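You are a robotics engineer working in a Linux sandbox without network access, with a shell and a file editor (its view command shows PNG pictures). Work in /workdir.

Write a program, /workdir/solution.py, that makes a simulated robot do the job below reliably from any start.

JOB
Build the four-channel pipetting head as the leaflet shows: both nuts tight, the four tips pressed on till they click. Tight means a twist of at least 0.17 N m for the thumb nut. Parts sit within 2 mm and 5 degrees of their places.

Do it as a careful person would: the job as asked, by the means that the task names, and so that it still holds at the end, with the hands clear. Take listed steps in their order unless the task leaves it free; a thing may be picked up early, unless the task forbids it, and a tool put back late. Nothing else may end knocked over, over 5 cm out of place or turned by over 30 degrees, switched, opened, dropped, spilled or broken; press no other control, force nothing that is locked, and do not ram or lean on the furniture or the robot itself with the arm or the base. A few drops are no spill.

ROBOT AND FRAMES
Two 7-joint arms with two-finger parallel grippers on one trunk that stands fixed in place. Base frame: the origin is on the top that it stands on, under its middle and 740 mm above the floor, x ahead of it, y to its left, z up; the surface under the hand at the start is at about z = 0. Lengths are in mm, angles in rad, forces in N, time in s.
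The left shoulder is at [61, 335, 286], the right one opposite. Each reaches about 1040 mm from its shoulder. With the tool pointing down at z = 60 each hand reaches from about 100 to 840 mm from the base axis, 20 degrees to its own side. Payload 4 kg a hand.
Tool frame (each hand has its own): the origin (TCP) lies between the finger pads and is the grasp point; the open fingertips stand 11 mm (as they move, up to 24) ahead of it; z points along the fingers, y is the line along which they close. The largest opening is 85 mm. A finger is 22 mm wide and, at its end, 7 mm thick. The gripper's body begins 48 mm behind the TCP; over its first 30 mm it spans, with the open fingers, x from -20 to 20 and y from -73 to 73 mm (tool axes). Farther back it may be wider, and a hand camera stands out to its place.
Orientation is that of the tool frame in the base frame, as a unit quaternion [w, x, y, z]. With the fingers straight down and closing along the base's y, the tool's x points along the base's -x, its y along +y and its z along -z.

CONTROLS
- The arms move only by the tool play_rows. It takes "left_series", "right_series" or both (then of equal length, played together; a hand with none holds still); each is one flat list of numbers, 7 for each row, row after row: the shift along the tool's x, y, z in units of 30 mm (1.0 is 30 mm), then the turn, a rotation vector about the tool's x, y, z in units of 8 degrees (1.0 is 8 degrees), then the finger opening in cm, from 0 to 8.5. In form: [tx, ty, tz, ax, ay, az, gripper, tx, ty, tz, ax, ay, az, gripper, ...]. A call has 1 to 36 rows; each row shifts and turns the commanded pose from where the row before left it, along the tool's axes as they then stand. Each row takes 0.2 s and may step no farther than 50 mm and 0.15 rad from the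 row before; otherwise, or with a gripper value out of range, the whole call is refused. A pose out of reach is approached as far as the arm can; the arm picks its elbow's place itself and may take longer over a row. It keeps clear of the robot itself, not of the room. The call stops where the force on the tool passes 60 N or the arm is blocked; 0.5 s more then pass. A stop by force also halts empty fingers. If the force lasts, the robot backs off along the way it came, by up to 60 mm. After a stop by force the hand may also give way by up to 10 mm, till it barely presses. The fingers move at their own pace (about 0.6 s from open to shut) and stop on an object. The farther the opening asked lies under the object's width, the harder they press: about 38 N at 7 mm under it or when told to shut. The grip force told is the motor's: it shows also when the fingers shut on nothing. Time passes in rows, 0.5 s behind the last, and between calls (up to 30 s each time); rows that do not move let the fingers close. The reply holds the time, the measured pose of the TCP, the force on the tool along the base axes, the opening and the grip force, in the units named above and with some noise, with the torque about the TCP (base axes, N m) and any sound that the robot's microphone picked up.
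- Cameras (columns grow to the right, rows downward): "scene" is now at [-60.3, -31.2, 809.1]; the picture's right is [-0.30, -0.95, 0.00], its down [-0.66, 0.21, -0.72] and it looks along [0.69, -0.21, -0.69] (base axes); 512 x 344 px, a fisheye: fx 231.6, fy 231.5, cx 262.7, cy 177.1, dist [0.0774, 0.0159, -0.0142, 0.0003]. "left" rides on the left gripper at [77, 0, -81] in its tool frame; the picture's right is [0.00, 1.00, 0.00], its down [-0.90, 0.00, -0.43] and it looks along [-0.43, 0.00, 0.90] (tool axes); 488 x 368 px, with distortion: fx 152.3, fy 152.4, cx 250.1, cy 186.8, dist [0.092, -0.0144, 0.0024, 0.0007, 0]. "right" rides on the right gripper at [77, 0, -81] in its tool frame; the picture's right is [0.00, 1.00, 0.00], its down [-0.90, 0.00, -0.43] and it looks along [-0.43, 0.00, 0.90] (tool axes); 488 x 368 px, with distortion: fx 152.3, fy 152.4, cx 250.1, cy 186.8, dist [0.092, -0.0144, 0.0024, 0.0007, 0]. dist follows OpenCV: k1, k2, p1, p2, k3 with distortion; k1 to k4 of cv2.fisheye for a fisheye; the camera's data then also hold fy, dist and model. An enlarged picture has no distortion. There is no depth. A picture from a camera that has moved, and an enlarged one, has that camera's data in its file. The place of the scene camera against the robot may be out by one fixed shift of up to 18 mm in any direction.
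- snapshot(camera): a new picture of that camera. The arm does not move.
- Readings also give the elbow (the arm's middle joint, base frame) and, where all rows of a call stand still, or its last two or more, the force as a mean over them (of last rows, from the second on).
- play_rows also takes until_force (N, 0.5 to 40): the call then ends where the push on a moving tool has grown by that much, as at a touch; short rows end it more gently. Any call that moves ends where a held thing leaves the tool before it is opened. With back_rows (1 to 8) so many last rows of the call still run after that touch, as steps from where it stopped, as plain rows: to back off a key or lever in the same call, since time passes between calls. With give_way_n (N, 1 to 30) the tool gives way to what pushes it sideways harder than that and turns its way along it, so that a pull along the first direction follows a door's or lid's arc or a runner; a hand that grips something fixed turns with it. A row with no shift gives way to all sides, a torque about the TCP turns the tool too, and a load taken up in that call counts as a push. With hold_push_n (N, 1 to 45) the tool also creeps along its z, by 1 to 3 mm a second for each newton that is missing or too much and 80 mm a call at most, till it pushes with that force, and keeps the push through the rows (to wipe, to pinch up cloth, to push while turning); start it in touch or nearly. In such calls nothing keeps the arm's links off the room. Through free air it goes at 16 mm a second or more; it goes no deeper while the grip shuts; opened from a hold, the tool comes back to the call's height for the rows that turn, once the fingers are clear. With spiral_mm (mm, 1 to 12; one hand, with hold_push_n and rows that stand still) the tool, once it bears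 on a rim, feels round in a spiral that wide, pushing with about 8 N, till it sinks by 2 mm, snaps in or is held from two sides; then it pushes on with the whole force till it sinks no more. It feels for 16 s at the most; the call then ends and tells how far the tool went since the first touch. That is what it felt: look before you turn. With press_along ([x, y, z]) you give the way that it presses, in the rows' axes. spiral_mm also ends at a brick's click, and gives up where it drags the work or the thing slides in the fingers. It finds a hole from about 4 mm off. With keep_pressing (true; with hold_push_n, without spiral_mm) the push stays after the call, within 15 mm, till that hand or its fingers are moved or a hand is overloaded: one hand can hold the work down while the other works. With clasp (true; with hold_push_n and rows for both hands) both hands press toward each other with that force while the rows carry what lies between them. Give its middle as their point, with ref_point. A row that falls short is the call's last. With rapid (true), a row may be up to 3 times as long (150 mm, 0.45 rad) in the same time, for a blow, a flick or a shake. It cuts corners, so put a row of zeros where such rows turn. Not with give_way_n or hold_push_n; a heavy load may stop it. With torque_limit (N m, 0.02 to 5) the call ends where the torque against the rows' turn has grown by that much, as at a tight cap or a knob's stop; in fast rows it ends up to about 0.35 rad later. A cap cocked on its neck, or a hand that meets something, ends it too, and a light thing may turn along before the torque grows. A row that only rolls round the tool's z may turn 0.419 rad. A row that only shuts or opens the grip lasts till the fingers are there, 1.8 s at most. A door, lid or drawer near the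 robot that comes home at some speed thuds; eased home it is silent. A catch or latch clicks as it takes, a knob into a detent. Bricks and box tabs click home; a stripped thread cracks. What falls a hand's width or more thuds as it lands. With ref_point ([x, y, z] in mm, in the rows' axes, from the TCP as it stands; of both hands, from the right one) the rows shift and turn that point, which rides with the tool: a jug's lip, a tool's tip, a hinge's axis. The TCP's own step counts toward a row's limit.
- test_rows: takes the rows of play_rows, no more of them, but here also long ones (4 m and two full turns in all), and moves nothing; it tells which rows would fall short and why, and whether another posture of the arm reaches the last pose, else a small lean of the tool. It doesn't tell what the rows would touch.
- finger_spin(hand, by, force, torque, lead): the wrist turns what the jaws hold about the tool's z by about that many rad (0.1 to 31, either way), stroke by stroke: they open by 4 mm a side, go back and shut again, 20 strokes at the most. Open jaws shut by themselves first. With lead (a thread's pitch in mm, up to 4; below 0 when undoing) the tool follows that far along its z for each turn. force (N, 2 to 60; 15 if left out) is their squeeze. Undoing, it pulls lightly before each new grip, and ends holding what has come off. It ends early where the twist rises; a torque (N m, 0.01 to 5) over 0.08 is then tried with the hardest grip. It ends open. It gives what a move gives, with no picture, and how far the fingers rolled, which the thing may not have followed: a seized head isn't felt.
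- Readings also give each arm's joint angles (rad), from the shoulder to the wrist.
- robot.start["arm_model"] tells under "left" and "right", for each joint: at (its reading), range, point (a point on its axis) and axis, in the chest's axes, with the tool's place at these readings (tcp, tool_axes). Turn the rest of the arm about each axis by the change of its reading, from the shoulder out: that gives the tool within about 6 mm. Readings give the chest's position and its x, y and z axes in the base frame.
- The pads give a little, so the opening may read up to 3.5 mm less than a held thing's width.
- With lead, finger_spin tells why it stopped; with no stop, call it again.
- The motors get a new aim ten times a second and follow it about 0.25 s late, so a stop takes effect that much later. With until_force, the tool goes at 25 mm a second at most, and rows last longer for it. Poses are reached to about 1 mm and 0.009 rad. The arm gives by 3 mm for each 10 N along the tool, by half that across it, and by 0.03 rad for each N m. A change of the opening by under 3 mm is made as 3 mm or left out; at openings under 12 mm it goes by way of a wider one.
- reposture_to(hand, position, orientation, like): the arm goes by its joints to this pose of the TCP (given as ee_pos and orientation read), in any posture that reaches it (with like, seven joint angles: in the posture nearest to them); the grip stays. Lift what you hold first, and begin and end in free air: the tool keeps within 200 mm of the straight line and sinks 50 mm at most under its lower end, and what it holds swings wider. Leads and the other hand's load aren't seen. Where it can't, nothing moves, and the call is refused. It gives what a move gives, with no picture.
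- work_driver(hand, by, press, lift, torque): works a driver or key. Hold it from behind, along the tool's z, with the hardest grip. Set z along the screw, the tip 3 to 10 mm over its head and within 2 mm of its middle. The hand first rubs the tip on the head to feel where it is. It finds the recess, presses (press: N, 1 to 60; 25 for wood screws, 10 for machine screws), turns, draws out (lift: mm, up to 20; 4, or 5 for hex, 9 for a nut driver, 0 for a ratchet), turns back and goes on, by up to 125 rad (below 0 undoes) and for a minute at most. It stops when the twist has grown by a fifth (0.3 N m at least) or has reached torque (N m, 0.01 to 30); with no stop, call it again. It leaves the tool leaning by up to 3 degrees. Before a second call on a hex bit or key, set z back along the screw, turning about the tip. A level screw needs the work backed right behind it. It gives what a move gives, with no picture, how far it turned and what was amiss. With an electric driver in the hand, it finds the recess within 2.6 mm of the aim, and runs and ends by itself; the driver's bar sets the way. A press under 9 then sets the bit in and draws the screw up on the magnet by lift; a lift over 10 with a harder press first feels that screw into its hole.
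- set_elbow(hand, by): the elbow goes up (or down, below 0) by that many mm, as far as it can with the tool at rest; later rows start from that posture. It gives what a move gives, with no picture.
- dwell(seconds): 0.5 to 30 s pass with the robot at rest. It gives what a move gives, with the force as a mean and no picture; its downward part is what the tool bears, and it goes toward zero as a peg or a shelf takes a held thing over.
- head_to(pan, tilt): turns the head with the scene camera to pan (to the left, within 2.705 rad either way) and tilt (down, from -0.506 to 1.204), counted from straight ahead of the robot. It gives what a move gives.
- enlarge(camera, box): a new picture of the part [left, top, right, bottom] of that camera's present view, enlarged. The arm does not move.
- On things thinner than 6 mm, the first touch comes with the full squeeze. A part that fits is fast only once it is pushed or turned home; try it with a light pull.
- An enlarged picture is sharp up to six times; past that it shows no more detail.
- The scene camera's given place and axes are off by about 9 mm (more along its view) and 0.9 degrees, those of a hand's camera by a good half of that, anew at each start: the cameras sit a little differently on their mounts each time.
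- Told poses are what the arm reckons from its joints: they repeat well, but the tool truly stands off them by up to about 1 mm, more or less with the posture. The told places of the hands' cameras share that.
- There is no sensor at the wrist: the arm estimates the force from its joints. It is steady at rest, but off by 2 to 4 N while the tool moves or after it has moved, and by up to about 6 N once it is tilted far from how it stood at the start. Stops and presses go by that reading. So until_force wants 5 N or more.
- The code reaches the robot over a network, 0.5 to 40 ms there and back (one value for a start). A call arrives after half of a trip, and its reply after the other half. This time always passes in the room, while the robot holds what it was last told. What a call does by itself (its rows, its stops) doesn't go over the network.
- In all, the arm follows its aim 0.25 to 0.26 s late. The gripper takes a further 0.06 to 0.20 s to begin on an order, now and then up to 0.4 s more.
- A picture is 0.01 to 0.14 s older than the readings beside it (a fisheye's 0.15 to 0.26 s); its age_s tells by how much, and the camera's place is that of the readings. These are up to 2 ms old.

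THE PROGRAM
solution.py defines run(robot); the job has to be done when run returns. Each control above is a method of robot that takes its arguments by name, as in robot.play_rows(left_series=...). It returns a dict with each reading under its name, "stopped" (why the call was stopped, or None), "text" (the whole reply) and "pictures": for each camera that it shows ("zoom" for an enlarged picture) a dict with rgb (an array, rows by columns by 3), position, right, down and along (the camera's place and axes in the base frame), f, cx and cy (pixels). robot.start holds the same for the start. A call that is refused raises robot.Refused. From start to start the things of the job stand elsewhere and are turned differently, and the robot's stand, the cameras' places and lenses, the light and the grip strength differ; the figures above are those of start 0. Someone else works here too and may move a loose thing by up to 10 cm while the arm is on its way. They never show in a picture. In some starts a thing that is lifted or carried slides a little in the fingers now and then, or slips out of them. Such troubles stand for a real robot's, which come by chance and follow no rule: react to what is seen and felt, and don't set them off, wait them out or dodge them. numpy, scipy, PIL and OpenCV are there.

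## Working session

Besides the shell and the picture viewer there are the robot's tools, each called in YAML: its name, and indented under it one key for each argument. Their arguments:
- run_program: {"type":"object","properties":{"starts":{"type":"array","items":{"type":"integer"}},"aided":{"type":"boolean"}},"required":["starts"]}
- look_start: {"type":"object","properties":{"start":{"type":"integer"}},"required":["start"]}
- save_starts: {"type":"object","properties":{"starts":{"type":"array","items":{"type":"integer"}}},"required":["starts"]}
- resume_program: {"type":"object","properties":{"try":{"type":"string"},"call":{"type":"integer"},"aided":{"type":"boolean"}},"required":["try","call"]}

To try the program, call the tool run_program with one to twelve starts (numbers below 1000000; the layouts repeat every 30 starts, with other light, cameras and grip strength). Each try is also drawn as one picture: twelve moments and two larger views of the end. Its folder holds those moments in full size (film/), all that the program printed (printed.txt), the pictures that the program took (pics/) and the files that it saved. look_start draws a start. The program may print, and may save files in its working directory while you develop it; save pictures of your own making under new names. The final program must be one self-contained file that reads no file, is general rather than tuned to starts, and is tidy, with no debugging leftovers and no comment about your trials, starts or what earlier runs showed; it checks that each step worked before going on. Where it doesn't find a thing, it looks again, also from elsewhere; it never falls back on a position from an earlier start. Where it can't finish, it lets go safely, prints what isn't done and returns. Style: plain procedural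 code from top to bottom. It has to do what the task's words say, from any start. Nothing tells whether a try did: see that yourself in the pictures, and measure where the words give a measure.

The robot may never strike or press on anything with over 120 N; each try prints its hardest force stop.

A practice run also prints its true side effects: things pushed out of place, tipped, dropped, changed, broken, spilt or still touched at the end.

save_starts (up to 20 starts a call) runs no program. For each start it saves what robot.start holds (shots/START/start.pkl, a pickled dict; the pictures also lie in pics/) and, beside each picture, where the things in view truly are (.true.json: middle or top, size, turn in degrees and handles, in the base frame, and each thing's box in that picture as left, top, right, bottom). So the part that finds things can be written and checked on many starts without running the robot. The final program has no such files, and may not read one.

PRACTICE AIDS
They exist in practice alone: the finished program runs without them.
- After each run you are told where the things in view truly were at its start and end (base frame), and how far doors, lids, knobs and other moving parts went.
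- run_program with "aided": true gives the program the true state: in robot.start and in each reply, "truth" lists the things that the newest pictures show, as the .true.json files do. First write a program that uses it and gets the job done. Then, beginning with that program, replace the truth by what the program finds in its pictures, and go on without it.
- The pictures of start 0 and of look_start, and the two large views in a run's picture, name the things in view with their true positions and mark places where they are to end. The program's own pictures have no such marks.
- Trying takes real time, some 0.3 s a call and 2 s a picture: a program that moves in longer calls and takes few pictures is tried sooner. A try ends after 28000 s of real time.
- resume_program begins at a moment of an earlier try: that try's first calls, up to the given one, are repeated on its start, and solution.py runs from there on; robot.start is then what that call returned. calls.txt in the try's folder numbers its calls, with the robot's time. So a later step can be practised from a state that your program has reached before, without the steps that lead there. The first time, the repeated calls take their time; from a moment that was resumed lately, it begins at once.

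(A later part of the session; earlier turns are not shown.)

```bash
cd /workdir && cat src/c_vision.py src/d_survey.py
```

```text
# ---------------------------------------------------------------- pictures

def make_view(rgb, camera, told, f, centre):
    """A pinhole picture; told is the camera's pose as the robot reckons it, stress the extra weight of level edges."""
    light = cv2.GaussianBlur(np.log(np.arange(12, 268, dtype=np.float32))[rgb], (0, 0), 0.8)
    return SimpleNamespace(rgb=rgb, light=light, camera=camera, told=told, f=f, centre=np.array(centre, float),
                           hidden=np.zeros(rgb.shape[:2], np.uint8), maps={}, masked={}, stress=0.0)


def told_pose(picture):
    pose = np.eye(4)
    pose[:3] = np.transpose([picture[key] for key in ("right", "down", "along", "position")])
    return frame(pose[:3, 3], turn_of(pose))


def camera_pose(job, view):
    return view.told @ job.correction[view.camera]


def project(job, view, points):
    local = apply(inverse(camera_pose(job, view)), points)
    return local[..., :2] / np.maximum(local[..., 2:], 1.0) * view.f + view.centre


def point_seen(job, view, pixel, height):
    """The point at this height that a pixel shows."""
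    camera = camera_pose(job, view)
    ray = camera[:3, :3] @ [*(pixel - view.centre), view.f]
    return camera[:3, 3] + ray * (height - camera[2, 3]) / ray[2]


def pixel_size(job, view, point):
    return max(apply(inverse(camera_pose(job, view)), point)[2], 20.0) / view.f


def lens_matrix(f, fy, centre):
    return np.array([[f, 0, centre[0]], [0, fy, centre[1]], [0, 0, 1]])


def look_at(job, camera, point, width):
    """An enlarged picture, about so many mm wide around the point."""
    lens = job.lens[camera]
    eye = told_pose(lens) if camera == "scene" else measured(job, camera) @ job.mount[camera] @ job.correction[camera]
    local = np.maximum(apply(inverse(eye), point), [-np.inf, -np.inf, 20.0])
    model = cv2.fisheye if lens.get("model") == "fisheye" else cv2
    pixel = model.projectPoints(local.reshape(1, 1, 3), np.zeros(3), np.zeros(3),
                                lens_matrix(lens["f"], lens.get("fy", lens["f"]), (lens["cx"], lens["cy"])),
                                np.array(lens.get("dist", [0] * 4), float))[0].ravel()
    size = np.array(lens["rgb"].shape[1::-1])
    half = np.clip(width / 2 * lens["f"] / size_of(local), size[0] / 14, size[1] / 2 - 1)
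    pixel = np.clip(pixel, half, size - half)
    box = [float(edge) for edge in (*(pixel - half), *(pixel + half))]
    picture = job.robot.enlarge(camera=camera, box=box)["pictures"]["zoom"]
    told = told_pose(picture)
    if camera in HANDS:  # The hand moves by its own readings, so its camera is placed by them too.
        told[:3, 3] = job.reading[camera + "_ee_pos"] - told[:3, :3] @ inverse(job.mount[camera])[:3, 3]
    return make_view(picture["rgb"], camera, told, picture["f"], (picture["cx"], picture["cy"]))


def stitch(tiles):
    """Joins the scene camera's pictures into one that looks straight down on the table."""
    told = frame(tiles[0].told[:3, 3], np.pi * unit(np.array([1.0, -1.0, 0.0])))
    scale, size = 0.75, (1840, 1200)
    f, centre = told[2, 3] / scale, (np.array([690, 820]) - told[1::-1, 3]) / scale
    total, weight = np.zeros((*size[::-1], 3), np.float32), np.full(size[::-1], 1e-6, np.float32)
    for tile in tiles:
        warp = lens_matrix(f, f, centre) @ (inverse(told) @ tile.told)[:3, :3] @ np.linalg.inv(
            lens_matrix(tile.f, tile.f, tile.centre))
        share = cv2.warpPerspective(np.outer(*map(np.bartlett, tile.rgb.shape[:2])).astype(np.float32) ** 2, warp, size)
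        total += share[..., None] * cv2.warpPerspective(tile.rgb, warp, size, None, cv2.INTER_CUBIC, cv2.BORDER_REPLICATE)
        weight += share
    return make_view((total / weight[..., None]).round().astype(np.uint8), "scene", told, f, centre)


def overview(job):
    for hand in HANDS:
        park(job, hand)
    return stitch([look_at(job, "scene", (x, y, 0), 370) for x in (50, 350, 650) for y in (-560, -290, 0, 290, 560)])


def note_table_colour(job, views):
    """The table fills most of these pictures, and is lighter than most of what else they show."""
    colours = np.vstack([view.light[::4, ::4].reshape(-1, 3) for view in views])
    ranked = colours[np.argsort(colours.sum(axis=1))]
    job.table_colour[views[0].camera] = np.median(ranked[int(0.45 * len(ranked)):int(0.85 * len(ranked))], axis=0)


def hide(job, view, thing):
    """Takes a known thing out of the picture. What lies flat stays in it, since parts may stand on it, and so
    does the leaflet's lower end, since they may show against it."""
    for solid in [(0, 175, 212, 125, 0, -120, 0)] if thing.kind == "leaflet" else thing.solids:
        points = np.linspace(*np.split(apply(thing.pose, rim_of(solid)), 2), 12).reshape(-1, 3)
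        points = points[apply(inverse(camera_pose(job, view)), points)[:, 2] > 30]
        if len(points) and (thing.kind not in SUPPORTS or solid[6] > 30):
            hull = cv2.convexHull(project(job, view, points).astype(np.int32))
            cv2.fillConvexPoly(view.hidden, hull, 1)
            cv2.polylines(view.hidden, [hull], True, 1, 5)
    view.masked = {}


# ---------------------------------------------------------------- outlines
# An outline is an array of rows (point, tangent, shade). Shade 1 means that the picture is darker to the tangent's
# left, seen from above; 0 that either side may be.

def circle(centre, radius, gap, shade=0):
    count = max(4, int(2 * np.pi * radius / gap))
    angle = np.arange(count) * 2 * np.pi / count
    cos, sin, zero = np.cos(angle), np.sin(angle), np.zeros(count)
    return np.column_stack([centre + radius * np.column_stack([cos, sin, zero]), -sin, cos, zero, zero + shade])


def segment(start, end, gap, shade=0):
    start, end = np.array(start, float), np.array(end, float)
    count = max(1, int(size_of(end - start) / gap))
    points = start + (np.arange(count)[:, None] + 0.5) / count * (end - start)
    return np.column_stack([points, np.tile([*unit(end - start), shade], (count, 1))])


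def slab_outline(length, width, low, high, eye, gap, shade=0):
    """The top edges of a slab and the foot of each side that faces the eye."""
    edges = []
    for x, y in ((1, 0), (0, 1), (-1, 0), (0, -1)):
        middle = np.array([x * length, y * width, 0]) / 2
        half = np.array([-y * (length - 9), x * (width - 9), 0]) / 2
        facing = (eye - middle) @ [x, y, 0] > 0
        if facing and low is not None:
            edges.append(segment(middle - half + low * UP, middle + half + low * UP, gap, shade))
        edges.append(segment(middle - half + high * UP, middle + half + high * UP, gap, 0 if facing else shade))
    return np.vstack(edges)


@lru_cache(None)
def section_of(kind):
    """Where a round part is solid, by height and radius in tenths of a mm."""
    section = np.zeros((900, 130), np.uint8)
    cv2.fillPoly(section, [np.round(np.array(PROFILE[kind]) * 10).astype(np.int32) + [0, 10]], 1)
    section = cv2.copyMakeBorder(section, 0, 0, 2, 0, cv2.BORDER_REFLECT)
    return cv2.erode(section, np.ones((3, 3), np.uint8))[:, 2:]


def round_outline(kind, eye, gap):
    """The rims and flanks of a round part that the eye can see."""
    profile = np.array(PROFILE[kind], float)
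    edges = []
    for before, here, after in zip(np.roll(profile, 1, 0), profile, np.roll(profile, -1, 0)):
        if here[0] > 0 and unit(here - before) @ unit(after - here) < 0.9:
            edges.append(circle(here[1] * UP, here[0], gap))
        wide, rise = after - here
        if rise > 2:
            cosine = (here[0] + wide / rise * (eye[2] - here[1])) / max(np.hypot(*eye[:2]), 1e-6)
            for sign in (-1, 1) * bool(abs(cosine) < 1):
                angle = heading(eye) + sign * np.arccos(cosine)
                out = np.array([np.cos(angle), np.sin(angle), 0])
                steep = size_of(unit(eye - here[1] * UP)[:2])
                edges.append(segment(here[0] * out + here[1] * UP, after[0] * out + after[1] * UP, gap / max(steep, 0.2)))
    edges = np.vstack(edges)
    rays = edges[:, None, :3] + unit(eye - edges[:, None, :3]) * np.geomspace(0.4, 90, 36)[:, None]
    across = np.clip(np.hypot(rays[..., 0], rays[..., 1]) * 10 + 0.5, 0, 129).astype(int)
    along = np.clip(rays[..., 2] * 10 + 10.5, 0, 899).astype(int)
    return edges[~section_of(kind)[along, across].any(axis=1)]


def outline(kind, eye, gap):
    """What an eye at this place, in the thing's own frame, sees of it."""
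    if kind in PROFILE:
        return round_outline(kind, eye, gap)
    if kind in PLATE_HOLES:
        channel, stud = PLATE_HOLES[kind]
        holes = [circle([x, 0, 8], stud if x in STUDS else channel, gap) for x in CHANNELS + STUDS]
        return np.vstack([slab_outline(184, 30, 0, 8, eye, 2 * gap), *holes])
    if kind == "rack":
        return slab_outline(180, 100, 0, 12, eye, 2 * gap, 1)
    if kind == "leaflet":
        corners = [(-211, 150, 0), (-211, 0, 0), (211, 0, 0), (211, 150, 0)]
        return np.vstack([segment(start, end, 2 * gap) for start, end in zip(corners, corners[1:])])
    if kind == "wall":
        return segment((-600, 0, 0), (600, 0, 0), 3 * gap)
    holes = [circle([x, 0, 30], 7.95, gap, 1) for x in CHANNELS]
    return np.vstack([slab_outline(229.7, 79.7, 0, 6.7, eye, 2 * gap, 1), slab_outline(184, 36, None, 30, eye, 2 * gap), *holes])


def placed_outline(job, view, kind, pose, pixels=3.0):
    """The outline in the base frame, with points some pixels apart, and the unit normals in the picture."""
    eye = apply(inverse(pose), camera_pose(job, view)[:3, 3])
    edges = outline(kind, eye, max(0.5, pixels * pixel_size(job, view, pose[:3, 3])))
    cells = project(job, view, apply(pose, edges[:, :3])) // (0.8 * pixels)
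    edges = edges[np.unique(cells @ [1, 1e5], return_index=True)[1]]
    points = apply(pose, edges[:, :3])
    along = unit(project(job, view, points + 0.01 * edges[:, 3:6] @ pose[:3, :3].T) - project(job, view, points))
    return points, along[:, ::-1] * [-1, 1], edges[:, 6]


@lru_cache(None)
def body_points(kind):
    """Points at which a thing shows its own colour."""
    if kind == "wall":
        return np.array([(x, 0, 40) for x in range(-600, 601, 50)])
    if kind in PROFILE:
        return np.vstack([rim_of(solid, 0.7)[::2] for solid in SOLIDS[kind][:2]])
    return rim_of(SOLIDS[kind][0], 0.85)[16:]


# ---------------------------------------------------------------- matching outlines to pictures

def edge_map(view):
    """The edges of a picture, as (cos, sin) of twice their angle."""
    xx = yy = xy = 0
    for channel in cv2.split(view.light):
        dx, dy = cv2.Sobel(channel, -1, 1, 0, scale=1 / 8), cv2.Sobel(channel, -1, 0, 1, scale=1 / 8)
        xx, yy, xy = xx + dx * dx, yy + dy * dy, xy + dx * dy
    return np.dstack([xx - yy, 2 * xy]) / (xx + yy + 6 * np.median(xx + yy) + 0.012 ** 2)[..., None]


def tint_map(job, view, kind):
    """How well each pixel has a kind's colour, from 0 to 1."""
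    mix = np.array([[1, -1, 0], [0, -1, 1], [1 / 3, 1 / 3, 1 / 3]])
    colour = cv2.split(cv2.transform(view.light, np.column_stack([mix, -mix @ job.table_colour[view.camera]])))
    within = (reduce(np.minimum, (np.minimum(value - low, high - value) for value, (low, high) in zip(colour, ranges)))
              for ranges in TINT[kind])
    return reduce(np.maximum, within).clip(-0.04, 0.04) / 0.08 + 0.5


def picture_map(job, view, name, blur):
    """The "edges" of a picture, its "open" parts or those with a kind's colour, without what is hidden."""
    if name not in view.maps:
        whole = edge_map(view) if name == "edges" else view.hidden * 0 + 1 if name == "open" else tint_map(job, view, name)
        view.maps[name] = whole.astype(np.float16)
    if (name, blur) not in view.masked:
        shown = view.maps[name].astype(np.float32)
        shown[view.hidden > 0] = 0
        shown = cv2.GaussianBlur(shown, (0, 0), blur)
        shown[[0, -1]] = shown[:, [0, -1]] = 0
        view.masked = {**dict(list(view.masked.items())[-11:]), (name, blur): shown}
    return view.masked[name, blur]


def sample(job, view, name, blur, points):
    shown = picture_map(job, view, name, blur)
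    pixels = np.rint(project(job, view, points)).astype(int)
    return shown[pixels[..., 1].clip(0, shown.shape[0] - 1), pixels[..., 0].clip(0, shown.shape[1] - 1)]


def scores(job, views, kind, pose, shifts=np.zeros((1, 3)), blur=1.0):
    """How well the pictures show the thing, by its edges and its colour, from 0 to 1, for each shift of the pose."""
    total = 0.0
    for view in views:
        points, normals, _ = placed_outline(job, view, kind, pose, 1.5 + 1.5 * blur)
        double = np.column_stack([normals[:, 0] ** 2 - normals[:, 1] ** 2, 2 * normals[:, 0] * normals[:, 1]])
        weights = 1 + view.stress * normals[:, 1:] ** 2
        edges = np.einsum("spk,pk->s", sample(job, view, "edges", blur, points + shifts[:, None]), double * weights / weights.sum())
        tint = sample(job, view, kind, blur, apply(pose, body_points(kind)) + shifts[:, None]).mean(axis=1)
        shown = np.maximum(sample(job, view, "open", blur, points[::3] + shifts[:, None]).mean(axis=1), 0.7)
        total += edges / shown * (0.3 + 0.7 * np.minimum(1.3 * tint / shown, 1))
    return total / len(views)


def search(job, views, kind, poses, reach, count=1, axes=((1, 0, 0), (0, 1, 0)), pitch=None):
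    """The best few of the poses, each shifted within reach along the axes, as (score, pose)."""
    size = min(pixel_size(job, view, poses[0][:3, 3]) for view in views)
    pitch = pitch or max(size, reach / 14)
    marks = np.arange(-np.ceil(reach / pitch), np.ceil(reach / pitch) + 1) * pitch
    shifts = np.array(list(product(marks, repeat=len(axes)))) @ np.array(axes, float)
    shifts = shifts[size_of(shifts) <= reach + pitch / 2]
    found, blur = [], float(max(1, round(0.6 * pitch / size)))
    for pose in poses:
        merit = np.concatenate([scores(job, views, kind, pose, shifts[first:first + 3000], blur)
                                for first in range(0, len(shifts), 3000)])
        for _ in range(min(count, 3)):
            found.append((float(merit.max()), shifted(pose, shifts[merit.argmax()])))
            merit[size_of(shifts - shifts[merit.argmax()]) < 4 * pitch] = 0
    return best_first(found)[:count]


def nearest_edges(view, pixels, normals, shade, reach):
    """How far along each normal the picture's edge lies, in pixels, and how much that is to be trusted."""
    marks = np.arange(-reach - 1, reach + 1.01, 0.5)
    strip = 0
    for aside in (-1.5, 0, 1.5):
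        spots = (pixels + aside * normals[:, ::-1] * [1, -1])[:, None] + marks[:, None] * normals[:, None]
        strip = strip + cv2.remap(view.light, spots.astype(np.float32), None, cv2.INTER_CUBIC, None, cv2.BORDER_REPLICATE) / 3
    change = strip[:, 2:] - strip[:, :-2]
    strength = np.where(shade[:, None] * change.sum(axis=2) < 0, 0, size_of(change))
    left, middle, right = strength[:, :-2], strength[:, 1:-1], strength[:, 2:]
    merit = np.where((middle > left) & (middle >= right), np.sqrt(middle) * np.exp(-0.85 * (marks[2:-2] / reach) ** 2), 0)
    pick = np.arange(len(pixels)), merit.argmax(axis=1)
    offset = marks[2:-2][pick[1]] + (left - right)[pick] / np.minimum((left - 2 * middle + right)[pick], -1e-9) / 4
    inside = np.all((pixels > 3) & (pixels < np.array(view.hidden.shape[::-1]) - 4), axis=1)
    inside[inside] = view.hidden[tuple(pixels[inside].astype(int).T[::-1])] == 0
    trust = inside * (merit[pick] > 0) * (middle[pick] > 0.02) * np.minimum(middle[pick] / 0.08, 1)
    return np.where(trust > 0, offset, 0), trust


def fit(job, views, kind, pose, free, reaches=(5, 3, 2, 2), calibrate=False):
    """Fits the pose to the pictures' edges and gives (score, pose). free lists the twists (shift, turn about the
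    thing's middle) allowed, each as long as it is likely to be. With calibrate, the camera's own place is fitted too."""
    free = np.array(free, float).reshape(-1, 6)
    mount = np.diag([8, 8, 8, 0.012, 0.012, 0.012]) if calibrate else np.zeros((0, 6))
    total = np.zeros(len(free) + len(mount))
    for reach in reaches:
        slopes, offsets, trusts = [], [], []
        pivot = middle_of(kind, pose) if kind in PLACES else pose[:3, 3]
        for view in views:
            points, normals, shade = placed_outline(job, view, kind, pose)
            pixels = project(job, view, points)
            offset, trust = nearest_edges(view, pixels, normals, shade, reach)
            camera = camera_pose(job, view)
            flows = [twist[:3] + np.cross(twist[3:], points - pivot) for twist in free]
            flows += [-camera[:3, :3] @ twist[:3] - np.cross(camera[:3, :3] @ twist[3:], points - camera[:3, 3])
                      for twist in mount]
            slopes.append(((project(job, view, points + 1e-3 * np.array(flows)) - pixels) * normals).sum(axis=2).T / 1e-3)
            offsets.append(offset)
            trusts.append(trust)
        slope, offset, trust = np.vstack(slopes), np.concatenate(offsets), np.concatenate(trusts)
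        change = np.zeros(len(total))
        for _ in range(8):
            weight = trust / (1 + ((offset - slope @ change) / max(0.6, reach / 4)) ** 2)
            change = np.linalg.solve(slope.T @ (slope * weight[:, None]) + 4 * np.eye(len(total)),
                                     slope.T @ (weight * offset) - 4 * total)
        total += change
        twist = change[:len(free)] @ free
        pose = frame(pivot + twist[:3], twist[3:]) @ shifted(pose, -pivot)
        if calibrate:
            twist = change[len(free):] @ mount
            job.correction[views[0].camera] = job.correction[views[0].camera] @ frame(twist[:3], twist[3:])
    return float(scores(job, views, kind, pose)[0]), pose


def twists(shifts=(), turns=()):
    return [[*shift, 0, 0, 0] for shift in shifts] + [[0, 0, 0, *turn] for turn in turns]


SLIDE = twists([(5, 0, 0), (0, 5, 0)])
SLIDE_AND_TURN = SLIDE + twists(turns=[(0, 0, 0.1)])
ANY_WAY = twists(5 * np.eye(3), 0.2 * np.eye(3))


def best_first(entries):
    return sorted(entries, key=lambda entry: -entry[0])


def best_of(entries):
    return max(entries, key=lambda entry: entry[0], default=(0.0, None))


# ---------------------------------------------------------------- finding the things

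def find_flat(job, view, kind, centre, reach, height=0.0, free=SLIDE_AND_TURN):
    """The best match of a flat thing, turned any way, as (score, pose)."""
    poses = [frame((centre[0], centre[1], height), (0, 0, yaw)) for yaw in np.arange(0, np.pi, 0.07)]
    rough = search(job, [view], kind, poses, reach, 20, pitch=7.0)
    near = [search(job, [view], kind, [pose @ spin(yaw) for yaw in (-0.03, 0, 0.03)], 9, pitch=1.5)[0] for _, pose in rough]
    return best_of(fit(job, [view], kind, pose, free) for _, pose in best_first(near)[:4])


def hide_known(job, view, things):
    for thing in things + [link for hand in HANDS if hand != view.camera for link in arm_links(job, hand)]:
        hide(job, view, thing)


def find_surroundings(job, view):
    """Notes the leaflet behind the head and the walls round the table."""
    base = things_of(job, "base")[0].pose
    hide_known(job, view, job.things)
    poses = [base @ frame((0, 220, 4), (0, 0, yaw)) @ frame(turn=(np.pi / 3, 0, 0)) for yaw in np.arange(-0.3, 0.31, 0.03)]
    score, pose = best_of(fit(job, [view], "leaflet", pose, SLIDE_AND_TURN, (9, 6, 4, 2))
                          for _, pose in search(job, [view], "leaflet", poses, 220, 4, pitch=6.0))
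    if score < 0.2:
        raise Trouble("the leaflet is not to be seen")
    hide(job, view, add_thing(job, "leaflet", pose))
    for turn in (0, np.pi / 2, -np.pi / 2):
        poses = [base @ spin(turn + yaw) @ frame((0, 560, 0)) for yaw in np.arange(-0.12, 0.121, 0.01)]
        pose = search(job, [view], "wall", poses, 200, axes=[poses[12][:3, 1]], pitch=4.0)[0][1]
        face = apply(pose, body_points("wall"))
        if sample(job, view, "wall", 3.0, face).sum() > 0.5 * sample(job, view, "open", 3.0, face).sum() + 1:
            hide(job, view, add_thing(job, "wall", pose))


def attitudes(kind, middle, fallen):
    """The ways in which a round part may rest, all with their middle at one point. A long one only leans after a fall."""
    squat = height_of(kind) < 20
    turns = [(0, 0)] + [(np.pi, 0)] * (kind == "nut")
    turns += [(np.pi / 2, yaw) for yaw in np.arange(0, np.pi if kind == "ring" else 2 * np.pi, np.pi / (6 if squat else 14))]
    turns += [(tilt, yaw) for tilt in ((0.5, 1.0) if squat else (0.25, 0.55, 0.95) * fallen)
              for yaw in np.arange(0, 2 * np.pi, np.pi / (4 if squat else 4 + 6 * tilt))]
    return [frame(middle, (0, 0, yaw)) @ frame(turn=(0, tilt, 0)) @ frame(-height_of(kind) / 2 * UP) for tilt, yaw in turns]


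def wobbled(kind, pose):
    """A rough pose, and the same turned a little about the upright through its middle."""
    middle = middle_of(kind, pose)
    return [frame(middle, yaw * UP) @ shifted(pose, -middle) for yaw in (0, -0.08, 0.08)]


def support_under(job, point):
    """The height of the highest flat support at a point."""
    return max(top for thing in job.things if thing.kind in SUPPORTS for x, y, length, width, _, _, top in thing.solids
               if np.all(np.abs(apply(inverse(thing.pose), point)[:2] - [x, y]) < [length, width]))


def resting(job, view, kind, pose, floor=None):
    """The pose moved along the line of sight till the part rests on what is under it."""
    middle = middle_of(kind, pose)
    lowest = lowest_point(kind, pose)
    pixel = project(job, view, middle)
    if floor is None:
        floor = support_under(job, point_seen(job, view, pixel, middle[2] - lowest + 4))
    return shifted(pose, point_seen(job, view, pixel, middle[2] - lowest + floor) - middle)


def is_unchanged(job, points):
    """Whether the scene camera has just shown that nothing new lies at these points."""
    return job.unchanged is not None and sample(job, job.unchanged, "open", 1.0, points).mean() > 0.3


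def corners_in(job, view):
    """The points at which edges of several directions meet: those of small things, rather than of long sides."""
    blur = 3.0 / pixel_size(job, view, point_seen(job, view, np.array(view.hidden.shape[::-1]) / 2, 0))
    edges = picture_map(job, view, "edges", 1.0)
    mixed = cv2.GaussianBlur(size_of(edges), (0, 0), blur) - size_of(cv2.GaussianBlur(edges, (0, 0), blur))
    peaks = (mixed == cv2.dilate(mixed, np.ones((int(8 * blur),) * 2, np.uint8))) & (mixed > np.median(mixed) + 0.07)
    points = [point_seen(job, view, pixel, 10) for pixel in np.argwhere(peaks)[np.argsort(-mixed[peaks]), ::-1]]
    return [point for point in points if not is_unchanged(job, point)][:120]


def round_candidates(job, view, kind, points):
    """Likely poses of a round part around the points, as (score, pose)."""
    found, reach = [], 8 + height_of(kind) / 2.5
    for middle in points:
        if sample(job, view, kind, 3.0, middle + 5 * AROUND).max() > 0.5:
            poses = [resting(job, view, kind, pose, 0) for pose in attitudes(kind, middle, job.unchanged is not None)]
            ray = unit(middle - camera_pose(job, view)[:3, 3])
            askew = [pose for pose in poses[1:] if kind in FALLS_BACK or abs(pose[:3, 2] @ ray) < 0.9]
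            rough = [search(job, [view], kind, wobbled(kind, pose), 4)[0] for _, pose in search(job, [view], kind, askew, reach, 3)]
            fits = [fit(job, [view], kind, resting(job, view, kind, pose), SLIDE_AND_TURN if tilt_of(pose) > 0.1 else SLIDE)
                    for _, pose in rough + search(job, [view], kind, poses[:1], reach)]
            found.append(best_of((score - 0.04 * (tilt_of(pose) > 0.1), pose) for score, pose in fits))
    return found


def missing(job):
    counts = {"rack": 2, **{kind: len(places) for kind, places in PLACES.items()}}
    return [kind for kind, count in counts.items() if len(things_of(job, kind)) < count]


def is_free(job, kind, pose):
    """Whether a thing could be there: over the table and not within something else."""
    over_table = np.all(np.abs(apply(inverse(things_of(job, "base")[0].pose), pose[:3, 3])[:2]) < TABLE_REACH)
    others = [thing for thing in job.things if thing.kind != "rack" or kind not in IN_RACK]
    return over_table and gaps(others, pose[None], part_balls(kind, np.eye(4)) * [1, 1, 1, 0]).min() > -2.5


def take_best(job, view, candidates, least):
    """Notes the best of the (score, kind, pose), as far as things are missing and nothing else explains them.
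    A place counts for less each time that a closer look has shown nothing there."""
    for score, kind, pose in best_first((score - 0.1 * sum(size_of(middle_of(kind, pose) - place) < 30 for place in job.empty),
                                         kind, pose) for score, kind, pose in candidates):
        if (kind in missing(job) and min(score, scores(job, [view], kind, pose)[0]) > least and is_free(job, kind, pose)
                and not is_unchanged(job, apply(pose, body_points(kind)))):
            hide(job, view, add_thing(job, kind, pose, view.camera))


def find_missing(job, view):
    """Looks in a picture for all the things that are not accounted for."""
    hide_known(job, view, job.things)
    centre = point_seen(job, view, np.array(view.hidden.shape[::-1]) / 2, 0)
    reach = 520 if view.camera == "scene" else 130
    for kind in [kind for kind in PLATE_HOLES if kind in missing(job)]:
        score, pose = find_flat(job, view, kind, centre, reach, ON_STAND)
        take_best(job, view, [(score, kind, pose)], 0.4)
    plates = things_of(job, "guide") + things_of(job, "clamp")
    if len(plates) == 2 and not things_of(job, "stand") and size_of(plates[0].pose[:3, 3] - plates[1].pose[:3, 3]) < 70:
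        add_thing(job, "stand", shifted(plates[0].pose, (plates[1].pose - plates[0].pose)[:3, 3] / 2 - ON_STAND * UP), view.camera)
    base = things_of(job, "base")[0].pose
    for around in apply(base, [(-280, 0, 0), (280, 0, 0)]) if view.camera == "scene" else [centre]:
        if "rack" in missing(job):
            score, pose = find_flat(job, view, "rack", around, min(reach, 240))
            take_best(job, view, [(score, "rack", pose)], 0.42)
    stored = [(kind, rack.pose @ frame((x, y, foot))) for kind, foot in IN_RACK.items() if kind in missing(job)
              for rack in things_of(job, "rack") for x, y in RACK_PLACES]
    take_best(job, view, [(score, kind, pose) for kind, place in stored
                          for score, pose in search(job, [view], kind, [place], 2.5)], 0.3)
    for kinds in (("ring", "nut", "tip"), ("cylinder", "piston")):
        points = corners_in(job, view)
        take_best(job, view, [(score, kind, pose) for kind in kinds if kind in missing(job)
                              for score, pose in round_candidates(job, view, kind, points)], 0.45 if job.unchanged is None else 0.3)
```

```bash
cd /workdir && cat src/e_plan.py src/g_run.py
```

```text
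# ---------------------------------------------------------------- choosing grips and places
# A hold is a part's pose in the tool frame. A goal is (cost, pose of the part).

def hold_at(kind, lean, pad, height):
    """The hold in which the part's axis, leaning between the pads, meets a point (x, z) of them at this height."""
    return frame((pad[0], 0, pad[1]), (0, lean, 0)) @ frame(turn=(np.pi, 0, 0)) @ frame(-height * UP)


def lean_of(hold):
    return np.arctan2(-hold[0, 2], -hold[2, 2])


@lru_cache(None)
def holds(kind, cramped):
    """The ways to hold a part, as (cost, hold), the plainest and firmest first. A cramped part may also be held
    nearer to its ends and by the pads' very corners."""
    width, low, high, heights = GRIP[kind]
    leans, asides, depths = (0, 0.25, 0.5, 0.8, 1.05, 1.3, 1.57, 2.1, 2.35), (0, -4, 4, -7, 7), (2, 3.2, 5, 8, 12)
    alongs, found = (0,), []
    if cramped and kind in PROFILE:
        low, high = (0, 50) if kind == "tip" else (low, high)
        leans, asides, depths = (*np.arange(0, 1.09, 0.09), *leans[5:]), range(-8, 9, 2), (2,)
        heights = np.linspace(low + 4, high - 1.5, 3 if kind in FALLS_BACK else 6)
    elif cramped:
        leans, depths, alongs = leans[:3], (1, 2, 3.2), range(-90, 91, 10)
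    for lean, height, aside, depth, along in product(np.unique([leans, np.negative(leans)]), heights, asides, depths, alongs):
        hold = hold_at(kind, lean, (aside, fingertip(width) - depth), height)
        line = apply(hold, np.outer(np.linspace(low, high, 60), UP))
        contact = (high - low) * np.mean((np.abs(line[:, 0]) < 11) & (line[:, 2] > -13) & (line[:, 2] < fingertip(width)))
        if contact > (3.0 if cramped else 4.5):
            cost = 1.6 * abs(lean) + 0.08 * abs(aside) + 3 * max(0, 1 - contact / min(high - low, 22)) + abs(along) / 40
            found.append((cost, hold @ frame((along, 0, 0))))
    return sorted(found, key=lambda entry: entry[0])


def hardship(hand, poses, opening, things, moves=((0, 0),)):
    """The cost of each tool pose, together with the poses so many mm (back, up) from it; endless where one is barred."""
    costs = np.where(tilt_of(poses) > np.pi - 1.1, 0.0, np.inf)
    for back, up in moves:
        left = np.flatnonzero(np.isfinite(costs))
        if len(left):
            moved = shifted(poses[left], up * UP - back * poses[left, :3, 2])
            strains, gap = strain(hand, moved), gaps(things, moved, gripper_balls(opening))
            cost = 2 * strains ** 2 / len(moves) + np.exp(-gap / 4).sum(axis=0) * (0.3 if back or up else 1)
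            costs[left] += np.where((strains < 0.97) & (gap.min(axis=0) > 0.7), cost, np.inf)
    return costs


def tool_poses(job, hand, kind, hold, goals, things):
    """The tool poses at which a part in this hold is at one of the goals, as (cost, pose), the easiest first."""
    grips = np.array([spin(angle) @ inverse(hold) for angle in np.arange(0, 6.28, np.pi / (16 if kind in PROFILE else 1))])
    poses = np.concatenate([pose @ grips for _, pose in goals])
    costs = np.repeat([cost for cost, _ in goals], len(grips)) + hardship(
        hand, poses, GRIP[kind][0] + SPARE, things, ((0, 0), (20, 0), (HOVER, 0), (0, 20), (0, 50), (HOVER, 50)))
    poses, costs = poses[np.isfinite(costs)], costs[np.isfinite(costs)]
    if len(poses):
        sight = np.column_stack([np.linspace((9, 0, -2), (60, 0, -50 - HOVER), 9), np.full(9, 3)])
        costs += 0.6 * (gaps(things, poses, sight).min(axis=0) < 0)
        costs += 0.1 * size_of(poses[:, :3, 0] - job.aim[hand][:3, 0])
    return [(costs[index], poses[index]) for index in np.argsort(costs)]


def seat_of(base, kind, place):
    return base @ frame((place, 0, SEAT[kind]))


def free_spots(job, kind, things):
    """A few places on the bare table that have room for a part and are easy to reach."""
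    base = things_of(job, "base")[0].pose
    spots = apply(base, [(x, y, 0) for x in range(-450, 451, 25) for y in range(-250, 251, 25)])
    room = room_at([thing for thing in things if thing.kind != "table"], spots + 12 * UP, 120.0)
    needed = 45 if kind in PROFILE else 105
    spots, room = spots[room > needed], room[room > needed]
    costs = [min(strain(hand, tool_pose(hand, spot + 30 * UP, 0)) for hand in HANDS) for spot in spots]
    costs += size_of(spots - base[:3, 3]) / 300 + np.maximum(0, 200 - spots[:, 0]) / 100 - room / 70
    chosen = []
    while len(chosen) < 5 and np.isfinite(costs).any():
        chosen.append(spots[costs.argmin()])
        costs[size_of(spots - chosen[-1]) < 100] = np.inf
    return chosen


def standing_goals(kind, spots):
    """Poses in which a part stands on the table, or from which a squat one falls onto its foot."""
    ways = [(0, spin(yaw)) for yaw in ((0,) if kind in PROFILE else (0, 1, 2))]
    if kind in ("ring", "nut"):
        ways += [(drop / 2, frame(drop * UP)) for drop in (3, 7)]
        ways += [(2, frame(5.5 * UP, yaw * UP) @ frame(turn=(0, FALLS_BACK[kind], 0))) for yaw in np.arange(8) * np.pi / 4]
    if kind == "ring":
        ways += [(cost, way @ frame(height_of(kind) * UP, (np.pi, 0, 0))) for cost, way in ways]
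    return [(cost, shifted(way, spot)) for spot in spots for cost, way in ways]


def lying_goals(job, kind, spots, things):
    """Poses in which a part lies on the table so that a leaning hand can take it, to stand it up."""
    goals = []
    for spot, yaw in product(spots, np.arange(8) * np.pi / 4):
        pose = frame(spot + (SOLIDS[kind][0][4] + 1) * UP, (0, 0, yaw)) @ frame(turn=(0, np.pi / 2, 0))
        pose = pose @ frame(-height_of(kind) / 2 * UP)
        hold = hold_at(kind, -0.8, (7, fingertip(GRIP[kind][0]) - 2), GRIP[kind][3][0])
        costs = [cost for hand in HANDS for cost, _ in tool_poses(job, hand, kind, hold, [(0, pose)], things)]
        goals += [(2 * min(costs), pose)] if costs else []
    return sorted(goals, key=lambda goal: goal[0])[:12]


def plans_for(job, thing, goals, most_lean, cramped=False):
    """Ways to take a thing up that let the hand put it at one of the goals, the cheapest first."""
    things, plans = [other for other in job.things if other is not thing], []
    for effort, hold in holds(thing.kind, cramped):
        if plans and effort + 1.2 > min(plan.cost for plan in plans):
            break
        for hand in HANDS if goals and abs(lean_of(hold)) < most_lean else ():
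            grasps = tool_poses(job, hand, thing.kind, hold, [(0, thing.pose)], things)
            grasps = [(cost, pose) for cost, pose in grasps
                      if not any(np.abs((pose - barred)[:3] / [1, 1, 1, 60]).max() < 0.3 for barred in job.barred[hand])]
            for put_cost, _ in tool_poses(job, hand, thing.kind, hold, goals, things)[:1] if grasps else ():
                cost = effort + grasps[0][0] + 0.5 * put_cost - 0.4 * (thing.seen_by == hand)
                plans.append(SimpleNamespace(cost=cost, hand=hand, grasp=grasps[0][1], goals=goals))
    return sorted(plans, key=lambda plan: plan.cost)


def best_plan(job, thing, seat):
    """Straight to its seat, if one is given and that can be done; else to stand it on a free spot, or to lay it there."""
    kind, things = thing.kind, [other for other in job.things if other is not thing]
    plans = plans_for(job, thing, [(0, seat)], MOST_LEAN) if seat is not None and tilt_of(thing.pose) < 0.1 else []
    direct = bool(plans)
    spots = [] if direct else free_spots(job, kind, things)
    for cramped in (False, True):
        plans = plans or plans_for(job, thing, standing_goals(kind, spots), np.pi if kind == "ring" else 1.1, cramped)
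        if not plans and kind in PROFILE and tilt_of(thing.pose) > 0.5:
            plans = plans_for(job, thing, lying_goals(job, kind, spots, things), np.pi, cramped)
    return SimpleNamespace(**vars(plans[0]), thing=thing, direct=direct) if plans else None


def go_to_easiest(job, choices, rest=3):
    """Takes a hand to the cheapest of the (cost, hand, pose) that it can get to, and tells which hand."""
    for cost, hand, pose in sorted(choices, key=lambda choice: choice[0])[:8]:
        path = np.isfinite(cost) and route(job, hand, pose)
        if path:
            move(job, hand, path, rest)
            return hand
    raise Trouble("no hand can get there")


def hover_over(job, point, distance):
    """Takes whichever hand has the easiest clear view of a place to where its camera is so far off, and tells which."""
    ways = [-UP] + [(slant * np.cos(yaw), slant * np.sin(yaw), -1) for slant in (0.3, 0.7) for yaw in np.arange(8) * np.pi / 4]
    choices = []
    for hand in HANDS:
        eye = job.mount[hand][:3, 3]
        poses = np.array([tool_pose(hand, point, roll, way) @ frame(-eye - distance * UP)
                          for way in ways for roll in (-1.4, -0.7, 0, 0.7, 1.4)])
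        sight = np.column_stack([eye + np.outer(np.linspace(0, distance - 100, 11), UP), np.linspace(5, distance / 7, 11)])
        costs = hardship(hand, poses, job.opening[hand], job.things) + 2 * (np.pi - tilt_of(poses)) ** 2
        costs += 2 * (gaps(job.things, poses, sight).min(axis=0) < 0) + size_of(poses[:, :3, 3] - job.aim[hand][:3, 3]) / 700
        choices += [(cost, hand, pose) for cost, pose in zip(costs, poses)]
    return go_to_easiest(job, choices)


def pushes(job, thing):
    """Ways to slide a part toward more room with the shut fingers, as (cost, hand, start, shift), the best first."""
    others, balls = [other for other in job.things if other is not thing], part_balls(thing.kind, np.eye(4))
    middle, found = middle_of(thing.kind, thing.pose), []
    for yaw in heading(thing.pose[:3, 2 if thing.kind in PROFILE else 0]) + np.arange(16) * np.pi / 8:
        way = np.array([np.cos(yaw), np.sin(yaw), 0])
        slid = np.array([shifted(thing.pose, length * way + 2 * UP) for length in range(5, 70, 5)])
        length = 5 * np.argmin([*(gaps(others, slid, balls).min(axis=0) > -2), False])
        behind = middle - np.outer(np.arange(10, 130, 2), way)
        behind = behind[np.argmax(room_at([thing], behind) > 16)]
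        behind[2] = lowest_point(thing.kind, thing.pose) + 2.5
        room = room_at([other for other in others if other.kind != "table"], [middle + length * way + 6 * UP], 60.0)[0]
        for hand in HANDS if length >= 15 else ():
            starts = np.array([frame(behind + 11 * abs(lean) * UP, (yaw + turn) * UP) @ frame(turn=(0, np.pi + lean, 0))
                               @ frame(-fingertip(0) * UP) for turn in np.arange(4) * np.pi / 2 for lean in (0, -0.25, 0.25)])
            costs = hardship(hand, starts, 0.0, job.things, ((0, 0), (0, 20), (0, HOVER))) - room / 10
            for share in (0.25, 0.5, 0.75, 1):
                costs += hardship(hand, shifted(starts, share * (length + 7) * way), 0.0, others, ((0, 0), (0, 25))) / 4
            found += [(cost, hand, start, (length + 7) * way) for cost, start in zip(costs, starts) if np.isfinite(cost)]
    return sorted(found, key=lambda push: push[0])

# ---------------------------------------------------------------- the job

def begin(robot):
    job = SimpleNamespace(robot=robot, reading=robot.start, things=[], held=None, lost_at=None, base={}, parking={}, ready={},
                          table_colour={}, opening=dict.fromkeys(HANDS, 30.0), lens=dict(robot.start["pictures"]),
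                          barred={hand: [] for hand in HANDS}, raised_at=None, first_overview=None, unchanged=None, empty=[],
                          correction={camera: np.eye(4) for camera in (*HANDS, "scene")})
    job.aim = {hand: measured(job, hand) for hand in HANDS}
    job.mount = {hand: inverse(job.aim[hand]) @ told_pose(job.lens[hand]) for hand in HANDS}
    add_thing(job, "table", np.eye(4))
    add_thing(job, "robot", np.eye(4))
    return job


def fit_camera(job, views, base):
    """Fits the place of a hand's camera to its pictures of the head's foot, and gives (score, pose of the foot).
    Each picture is first matched by itself; the differences between them tell roughly where the camera sits."""
    hand = views[0].camera
    poses = [frame((*base[:2, 3], z), (0, 0, heading(base[:2, 0]) + yaw)) for yaw in (-0.03, 0, 0.03) for z in (-12, 0, 12)]
    seen = [best_of(fit(job, [view], "base", pose, SLIDE_AND_TURN + twists([15 * UP]), (8, 5, 3, 2))
                    for _, pose in search(job, [view], "base", poses, 56, 5))[1] for view in views[:3]]
    slopes = np.vstack([np.column_stack([np.eye(3)[:, :2], -camera_pose(job, view)[:3, :3]]) for view in views[:3]])
    x, y, *shift = np.linalg.lstsq(slopes, np.concatenate([pose[:3, 3] for pose in seen]), rcond=None)[0]
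    job.correction[hand] = job.correction[hand] @ frame(shift)
    pose = frame((x, y, 0), (0, 0, heading(sum(seen)[:2, 0])))
    return fit(job, views, "base", pose, SLIDE_AND_TURN, (9, 7, 5, 3, 2, 2), calibrate=True)


def calibrate(job, hand):
    """Takes pictures of the head's foot from three sides and two heights, to learn where it and the camera are."""
    base = things_of(job, "base")[0].pose
    for turn in (0, 0.3, -0.3):
        views = []
        for roll, height in ((-2.05, 260), (0, 260), (2.05, 260), (2.05, 135), (0, 135), (-2.05, 135)):
            travel(job, hand, tool_pose(hand, (*base[:2, 3], height), roll + turn))
            views.append(look_at(job, hand, base[:3, 3], 310 if height > 200 else 260))
        note_table_colour(job, views[:3])
        job.correction[hand] = np.eye(4)
        score, job.base[hand] = fit_camera(job, views, base)
        if score > 0.53:
            return
    raise Trouble(f"the {hand} camera does not show the head's foot")


def find_the_head(job):
    """Finds the head's foot and what stands round the table, and brings all three cameras to agree on it."""
    raise_the_arms(job)
    job.reading = job.robot.head_to(pan=0.0, tilt=1.1)
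    job.lens["scene"] = job.robot.snapshot(camera="scene")["pictures"]["scene"]
    view = overview(job)
    note_table_colour(job, [view])
    score, pose = find_flat(job, view, "base", (350, 0), 380, 0, SLIDE_AND_TURN + twists([15 * UP]))
    if score < 0.45:
        raise Trouble("the head's foot is not to be seen")
    job.correction["scene"] = inverse(view.told) @ shifted(view.told, -pose[2, 3] * UP)
    base = add_thing(job, "base", shifted(pose, -pose[2, 3] * UP) @ spin(np.pi * (pose[:3, 1] @ pose[:3, 3] < 0)))
    find_surroundings(job, view)
    for hand in HANDS:
        calibrate(job, hand)
    error = blend(*job.base.values(), 0.5) @ inverse(base.pose)
    job.correction["scene"] = inverse(view.told) @ error @ camera_pose(job, view)
    for thing in job.things[2:]:
        thing.pose = error @ thing.pose


def unchanged_part(view, first):
    """A stand-in for an overview in which only that is open which is the same as in the first one, and was empty then."""
    change = cv2.GaussianBlur(view.light - first.light, (0, 0), 1.5)
    change = reduce(np.maximum, [np.abs(channel - np.median(channel[::8, ::8])) for channel in cv2.split(change)])
    changed = cv2.dilate((change > 0.09).astype(np.uint8), np.ones((17, 17), np.uint8))
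    return SimpleNamespace(camera=view.camera, told=view.told, f=view.f, centre=view.centre,
                           hidden=view.hidden | first.hidden | changed, maps={}, masked={})


def update(job, view, first):
    """Strikes off the loose things that an overview should show and does not, and looks in it for all that are missing."""
    hide_known(job, view, [thing for thing in job.things if not thing.seen_by])
    for thing in [thing for thing in job.things if thing.seen_by and thing.kind != "stand"]:
        shown = sample(job, view, "open", 1.0, apply(thing.pose, rim_of(thing.solids[0], 1.2))).mean() > 0.95
        if shown and search(job, [view], thing.kind, [thing.pose], 9)[0][0] < 0.25:
            lose(job, thing)
    hide_known(job, view, job.things)
    job.unchanged = first and unchanged_part(view, first)
    find_missing(job, view)


def look_in_seat(job, kind, seat):
    """A part that was lost may have fallen into its place; it is then taken out and put in properly."""
    seat = shifted(seat, FIRST_TOUCH.get(kind, 0) * UP)
    hand = hover_over(job, middle_of(kind, seat), 200)
    if score_at(job, hand, kind, seat, 2) > 0.4:
        add_thing(job, kind, seat, hand)


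def survey(job, kind=None, seat=None):
    """Looks for what is missing with the scene camera, then with the hands: where it was last, where the scene camera
    cannot see, and everywhere else. At first it passes over whatever has not changed since the job began."""
    base = things_of(job, "base")[0].pose
    centre = base[:3, 3] if job.lost_at is None else job.lost_at * [1, 1, 0]
    grid = apply(base, [(x, y, 0) for x in range(-440, 441, 220) for y in (-280, -90, 100, 290)])
    for first in (job.first_overview, None):
        if missing(job):
            view = overview(job)
            update(job, view, first)
            if kind in missing(job) and size_of((centre - seat[:3, 3])[:2]) < 30:
                look_in_seat(job, kind, seat)
            seen = [sample(job, job.unchanged or view, "open", 3.0, point + 70 * AROUND).mean() for point in grid]
            for point in (centre, *grid[np.argsort(size_of(grid - centre) + 500 * np.array(seen))]):
                if missing(job):
                    with suppress(Trouble):
                        find_missing(job, look_at(job, hover_over(job, point, 300), point, 330))
            if not job.first_overview:
                job.first_overview = SimpleNamespace(light=view.light.astype(np.float16), hidden=view.hidden)
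    job.lost_at = None


def free_the_hands(job):
    """After trouble: puts down what a hand still holds, or notes where it was lost."""
    held = job.held
    if held:
        play(job, held.hand, [], 5)
        job.lost_at = measured(job, held.hand)[:3, 3]
        if not is_gripping(job, held.hand, held.kind):
            job.held = None
            return
        spots = free_spots(job, held.kind, job.things)
        lying = lying_goals(job, held.kind, spots, job.things) if abs(lean_of(held.hold)) > MOST_LEAN else []
        try:
            set_down(job, standing_goals(held.kind, spots) + [(cost + 10, pose) for cost, pose in lying])
        except Trouble:
            park(job, held.hand)
            raise


def make_room(job, thing):
    """Sets aside one of the loose parts that keep the fingers from a thing. Tells whether there was one."""
    middle = middle_of(thing.kind, thing.pose)
    near = [(size_of(other.pose[:2, 3] - middle[:2]), other) for kind in PLACES for other in loose(job, kind)]
    near = [other for distance, other in sorted(near, key=lambda entry: entry[0]) if distance < 150 and other is not thing]
    needed = []
    while near:
        rest = [other for other in job.things if not any(other is gone for gone in near)]
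        if not best_plan(SimpleNamespace(**{**vars(job), "things": rest}), thing, None):
            break
        needed, near = near[::-1], near[:-1]
    for other in needed[:3]:
        plan = pick_up(job, [other], None)
        if plan:
            set_down(job, [(cost + 10 * (size_of(pose[:3, 3] - middle) < 150), pose) for cost, pose in plan.goals])
            return True
    return False


def free_up(job, thing):
    """Helps a part that cannot be gripped as it is noted: by a closer look, by making room, or by sliding it."""
    if not thing.examined:
        hand = hover_over(job, middle_of(thing.kind, thing.pose), 200)
        examine(job, thing, hand, job.aim[hand])
    elif not make_room(job, thing):
        nudge(job, thing)


def fit_part(job, kind, place):
    """Sees a part into its place, trying again after whatever goes wrong. What has fallen on the head goes first."""
    base = things_of(job, "base")[0]
    seat = seat_of(base.pose, kind, place)
    job.barred = {hand: [] for hand in HANDS}
    for _ in range(14):
        try:
            free_the_hands(job)
            if missing(job) and (job.lost_at is not None or not loose(job, kind)):
                survey(job, kind, seat)
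            if not loose(job, kind):
                break
            in_the_way = [thing for other in PLACES for thing in loose(job, other)
                          if thing.pose[2, 3] > 25 and room_at([base], [thing.pose[:3, 3] * [1, 1, 0]])[0] < 0]
            things = in_the_way or loose(job, kind)
            plan = pick_up(job, things, None if in_the_way else seat)
            if plan is None:
                free_up(job, things[0])
            elif plan.direct:
                mount(job, place)
                return
            else:
                set_down(job, plan.goals)
        except (Trouble, job.robot.Refused) as trouble:
            print(f"Trying again: {trouble}.")
    raise Trouble(f"a {NAME[kind]} could not be {'fitted' if loose(job, kind) else 'found'}")


def clear_the_hands(job):
    """Puts down what is still held, if need be straight under the hand, and parks both arms."""
    errors = (Trouble, job.robot.Refused)
    with suppress(*errors):
        free_the_hands(job)
    if job.held:
        with suppress(*errors):
            feel_toward(job, job.held.hand, shifted(job.aim[job.held.hand], -foot_height(job) * UP), 9)
            withdraw(job, job.held.hand, job.held.kind)
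    for hand in job.parking:
        with suppress(*errors):
            park(job, hand)


def run(robot):
    job = begin(robot)
    steps_left = [(kind, place) for kind, places in PLACES.items() for place in places]
    try:
        find_the_head(job)
        survey(job)
        while steps_left:
            kind, place = steps_left[0]
            fit_part(job, kind, place)
            if kind == "nut":
                tighten(job, job.things[-1], place)
            if (kind, place) == ("tip", CHANNELS[-1]):
                line_up_the_tips(job)
            steps_left.pop(0)
        print("The pipetting head is built.")
    except (Trouble, robot.Refused) as trouble:
        print(f"Stopped: {trouble}. Not done:", ", ".join(NAME[kind] for kind, _ in steps_left))
    clear_the_hands(job)
```

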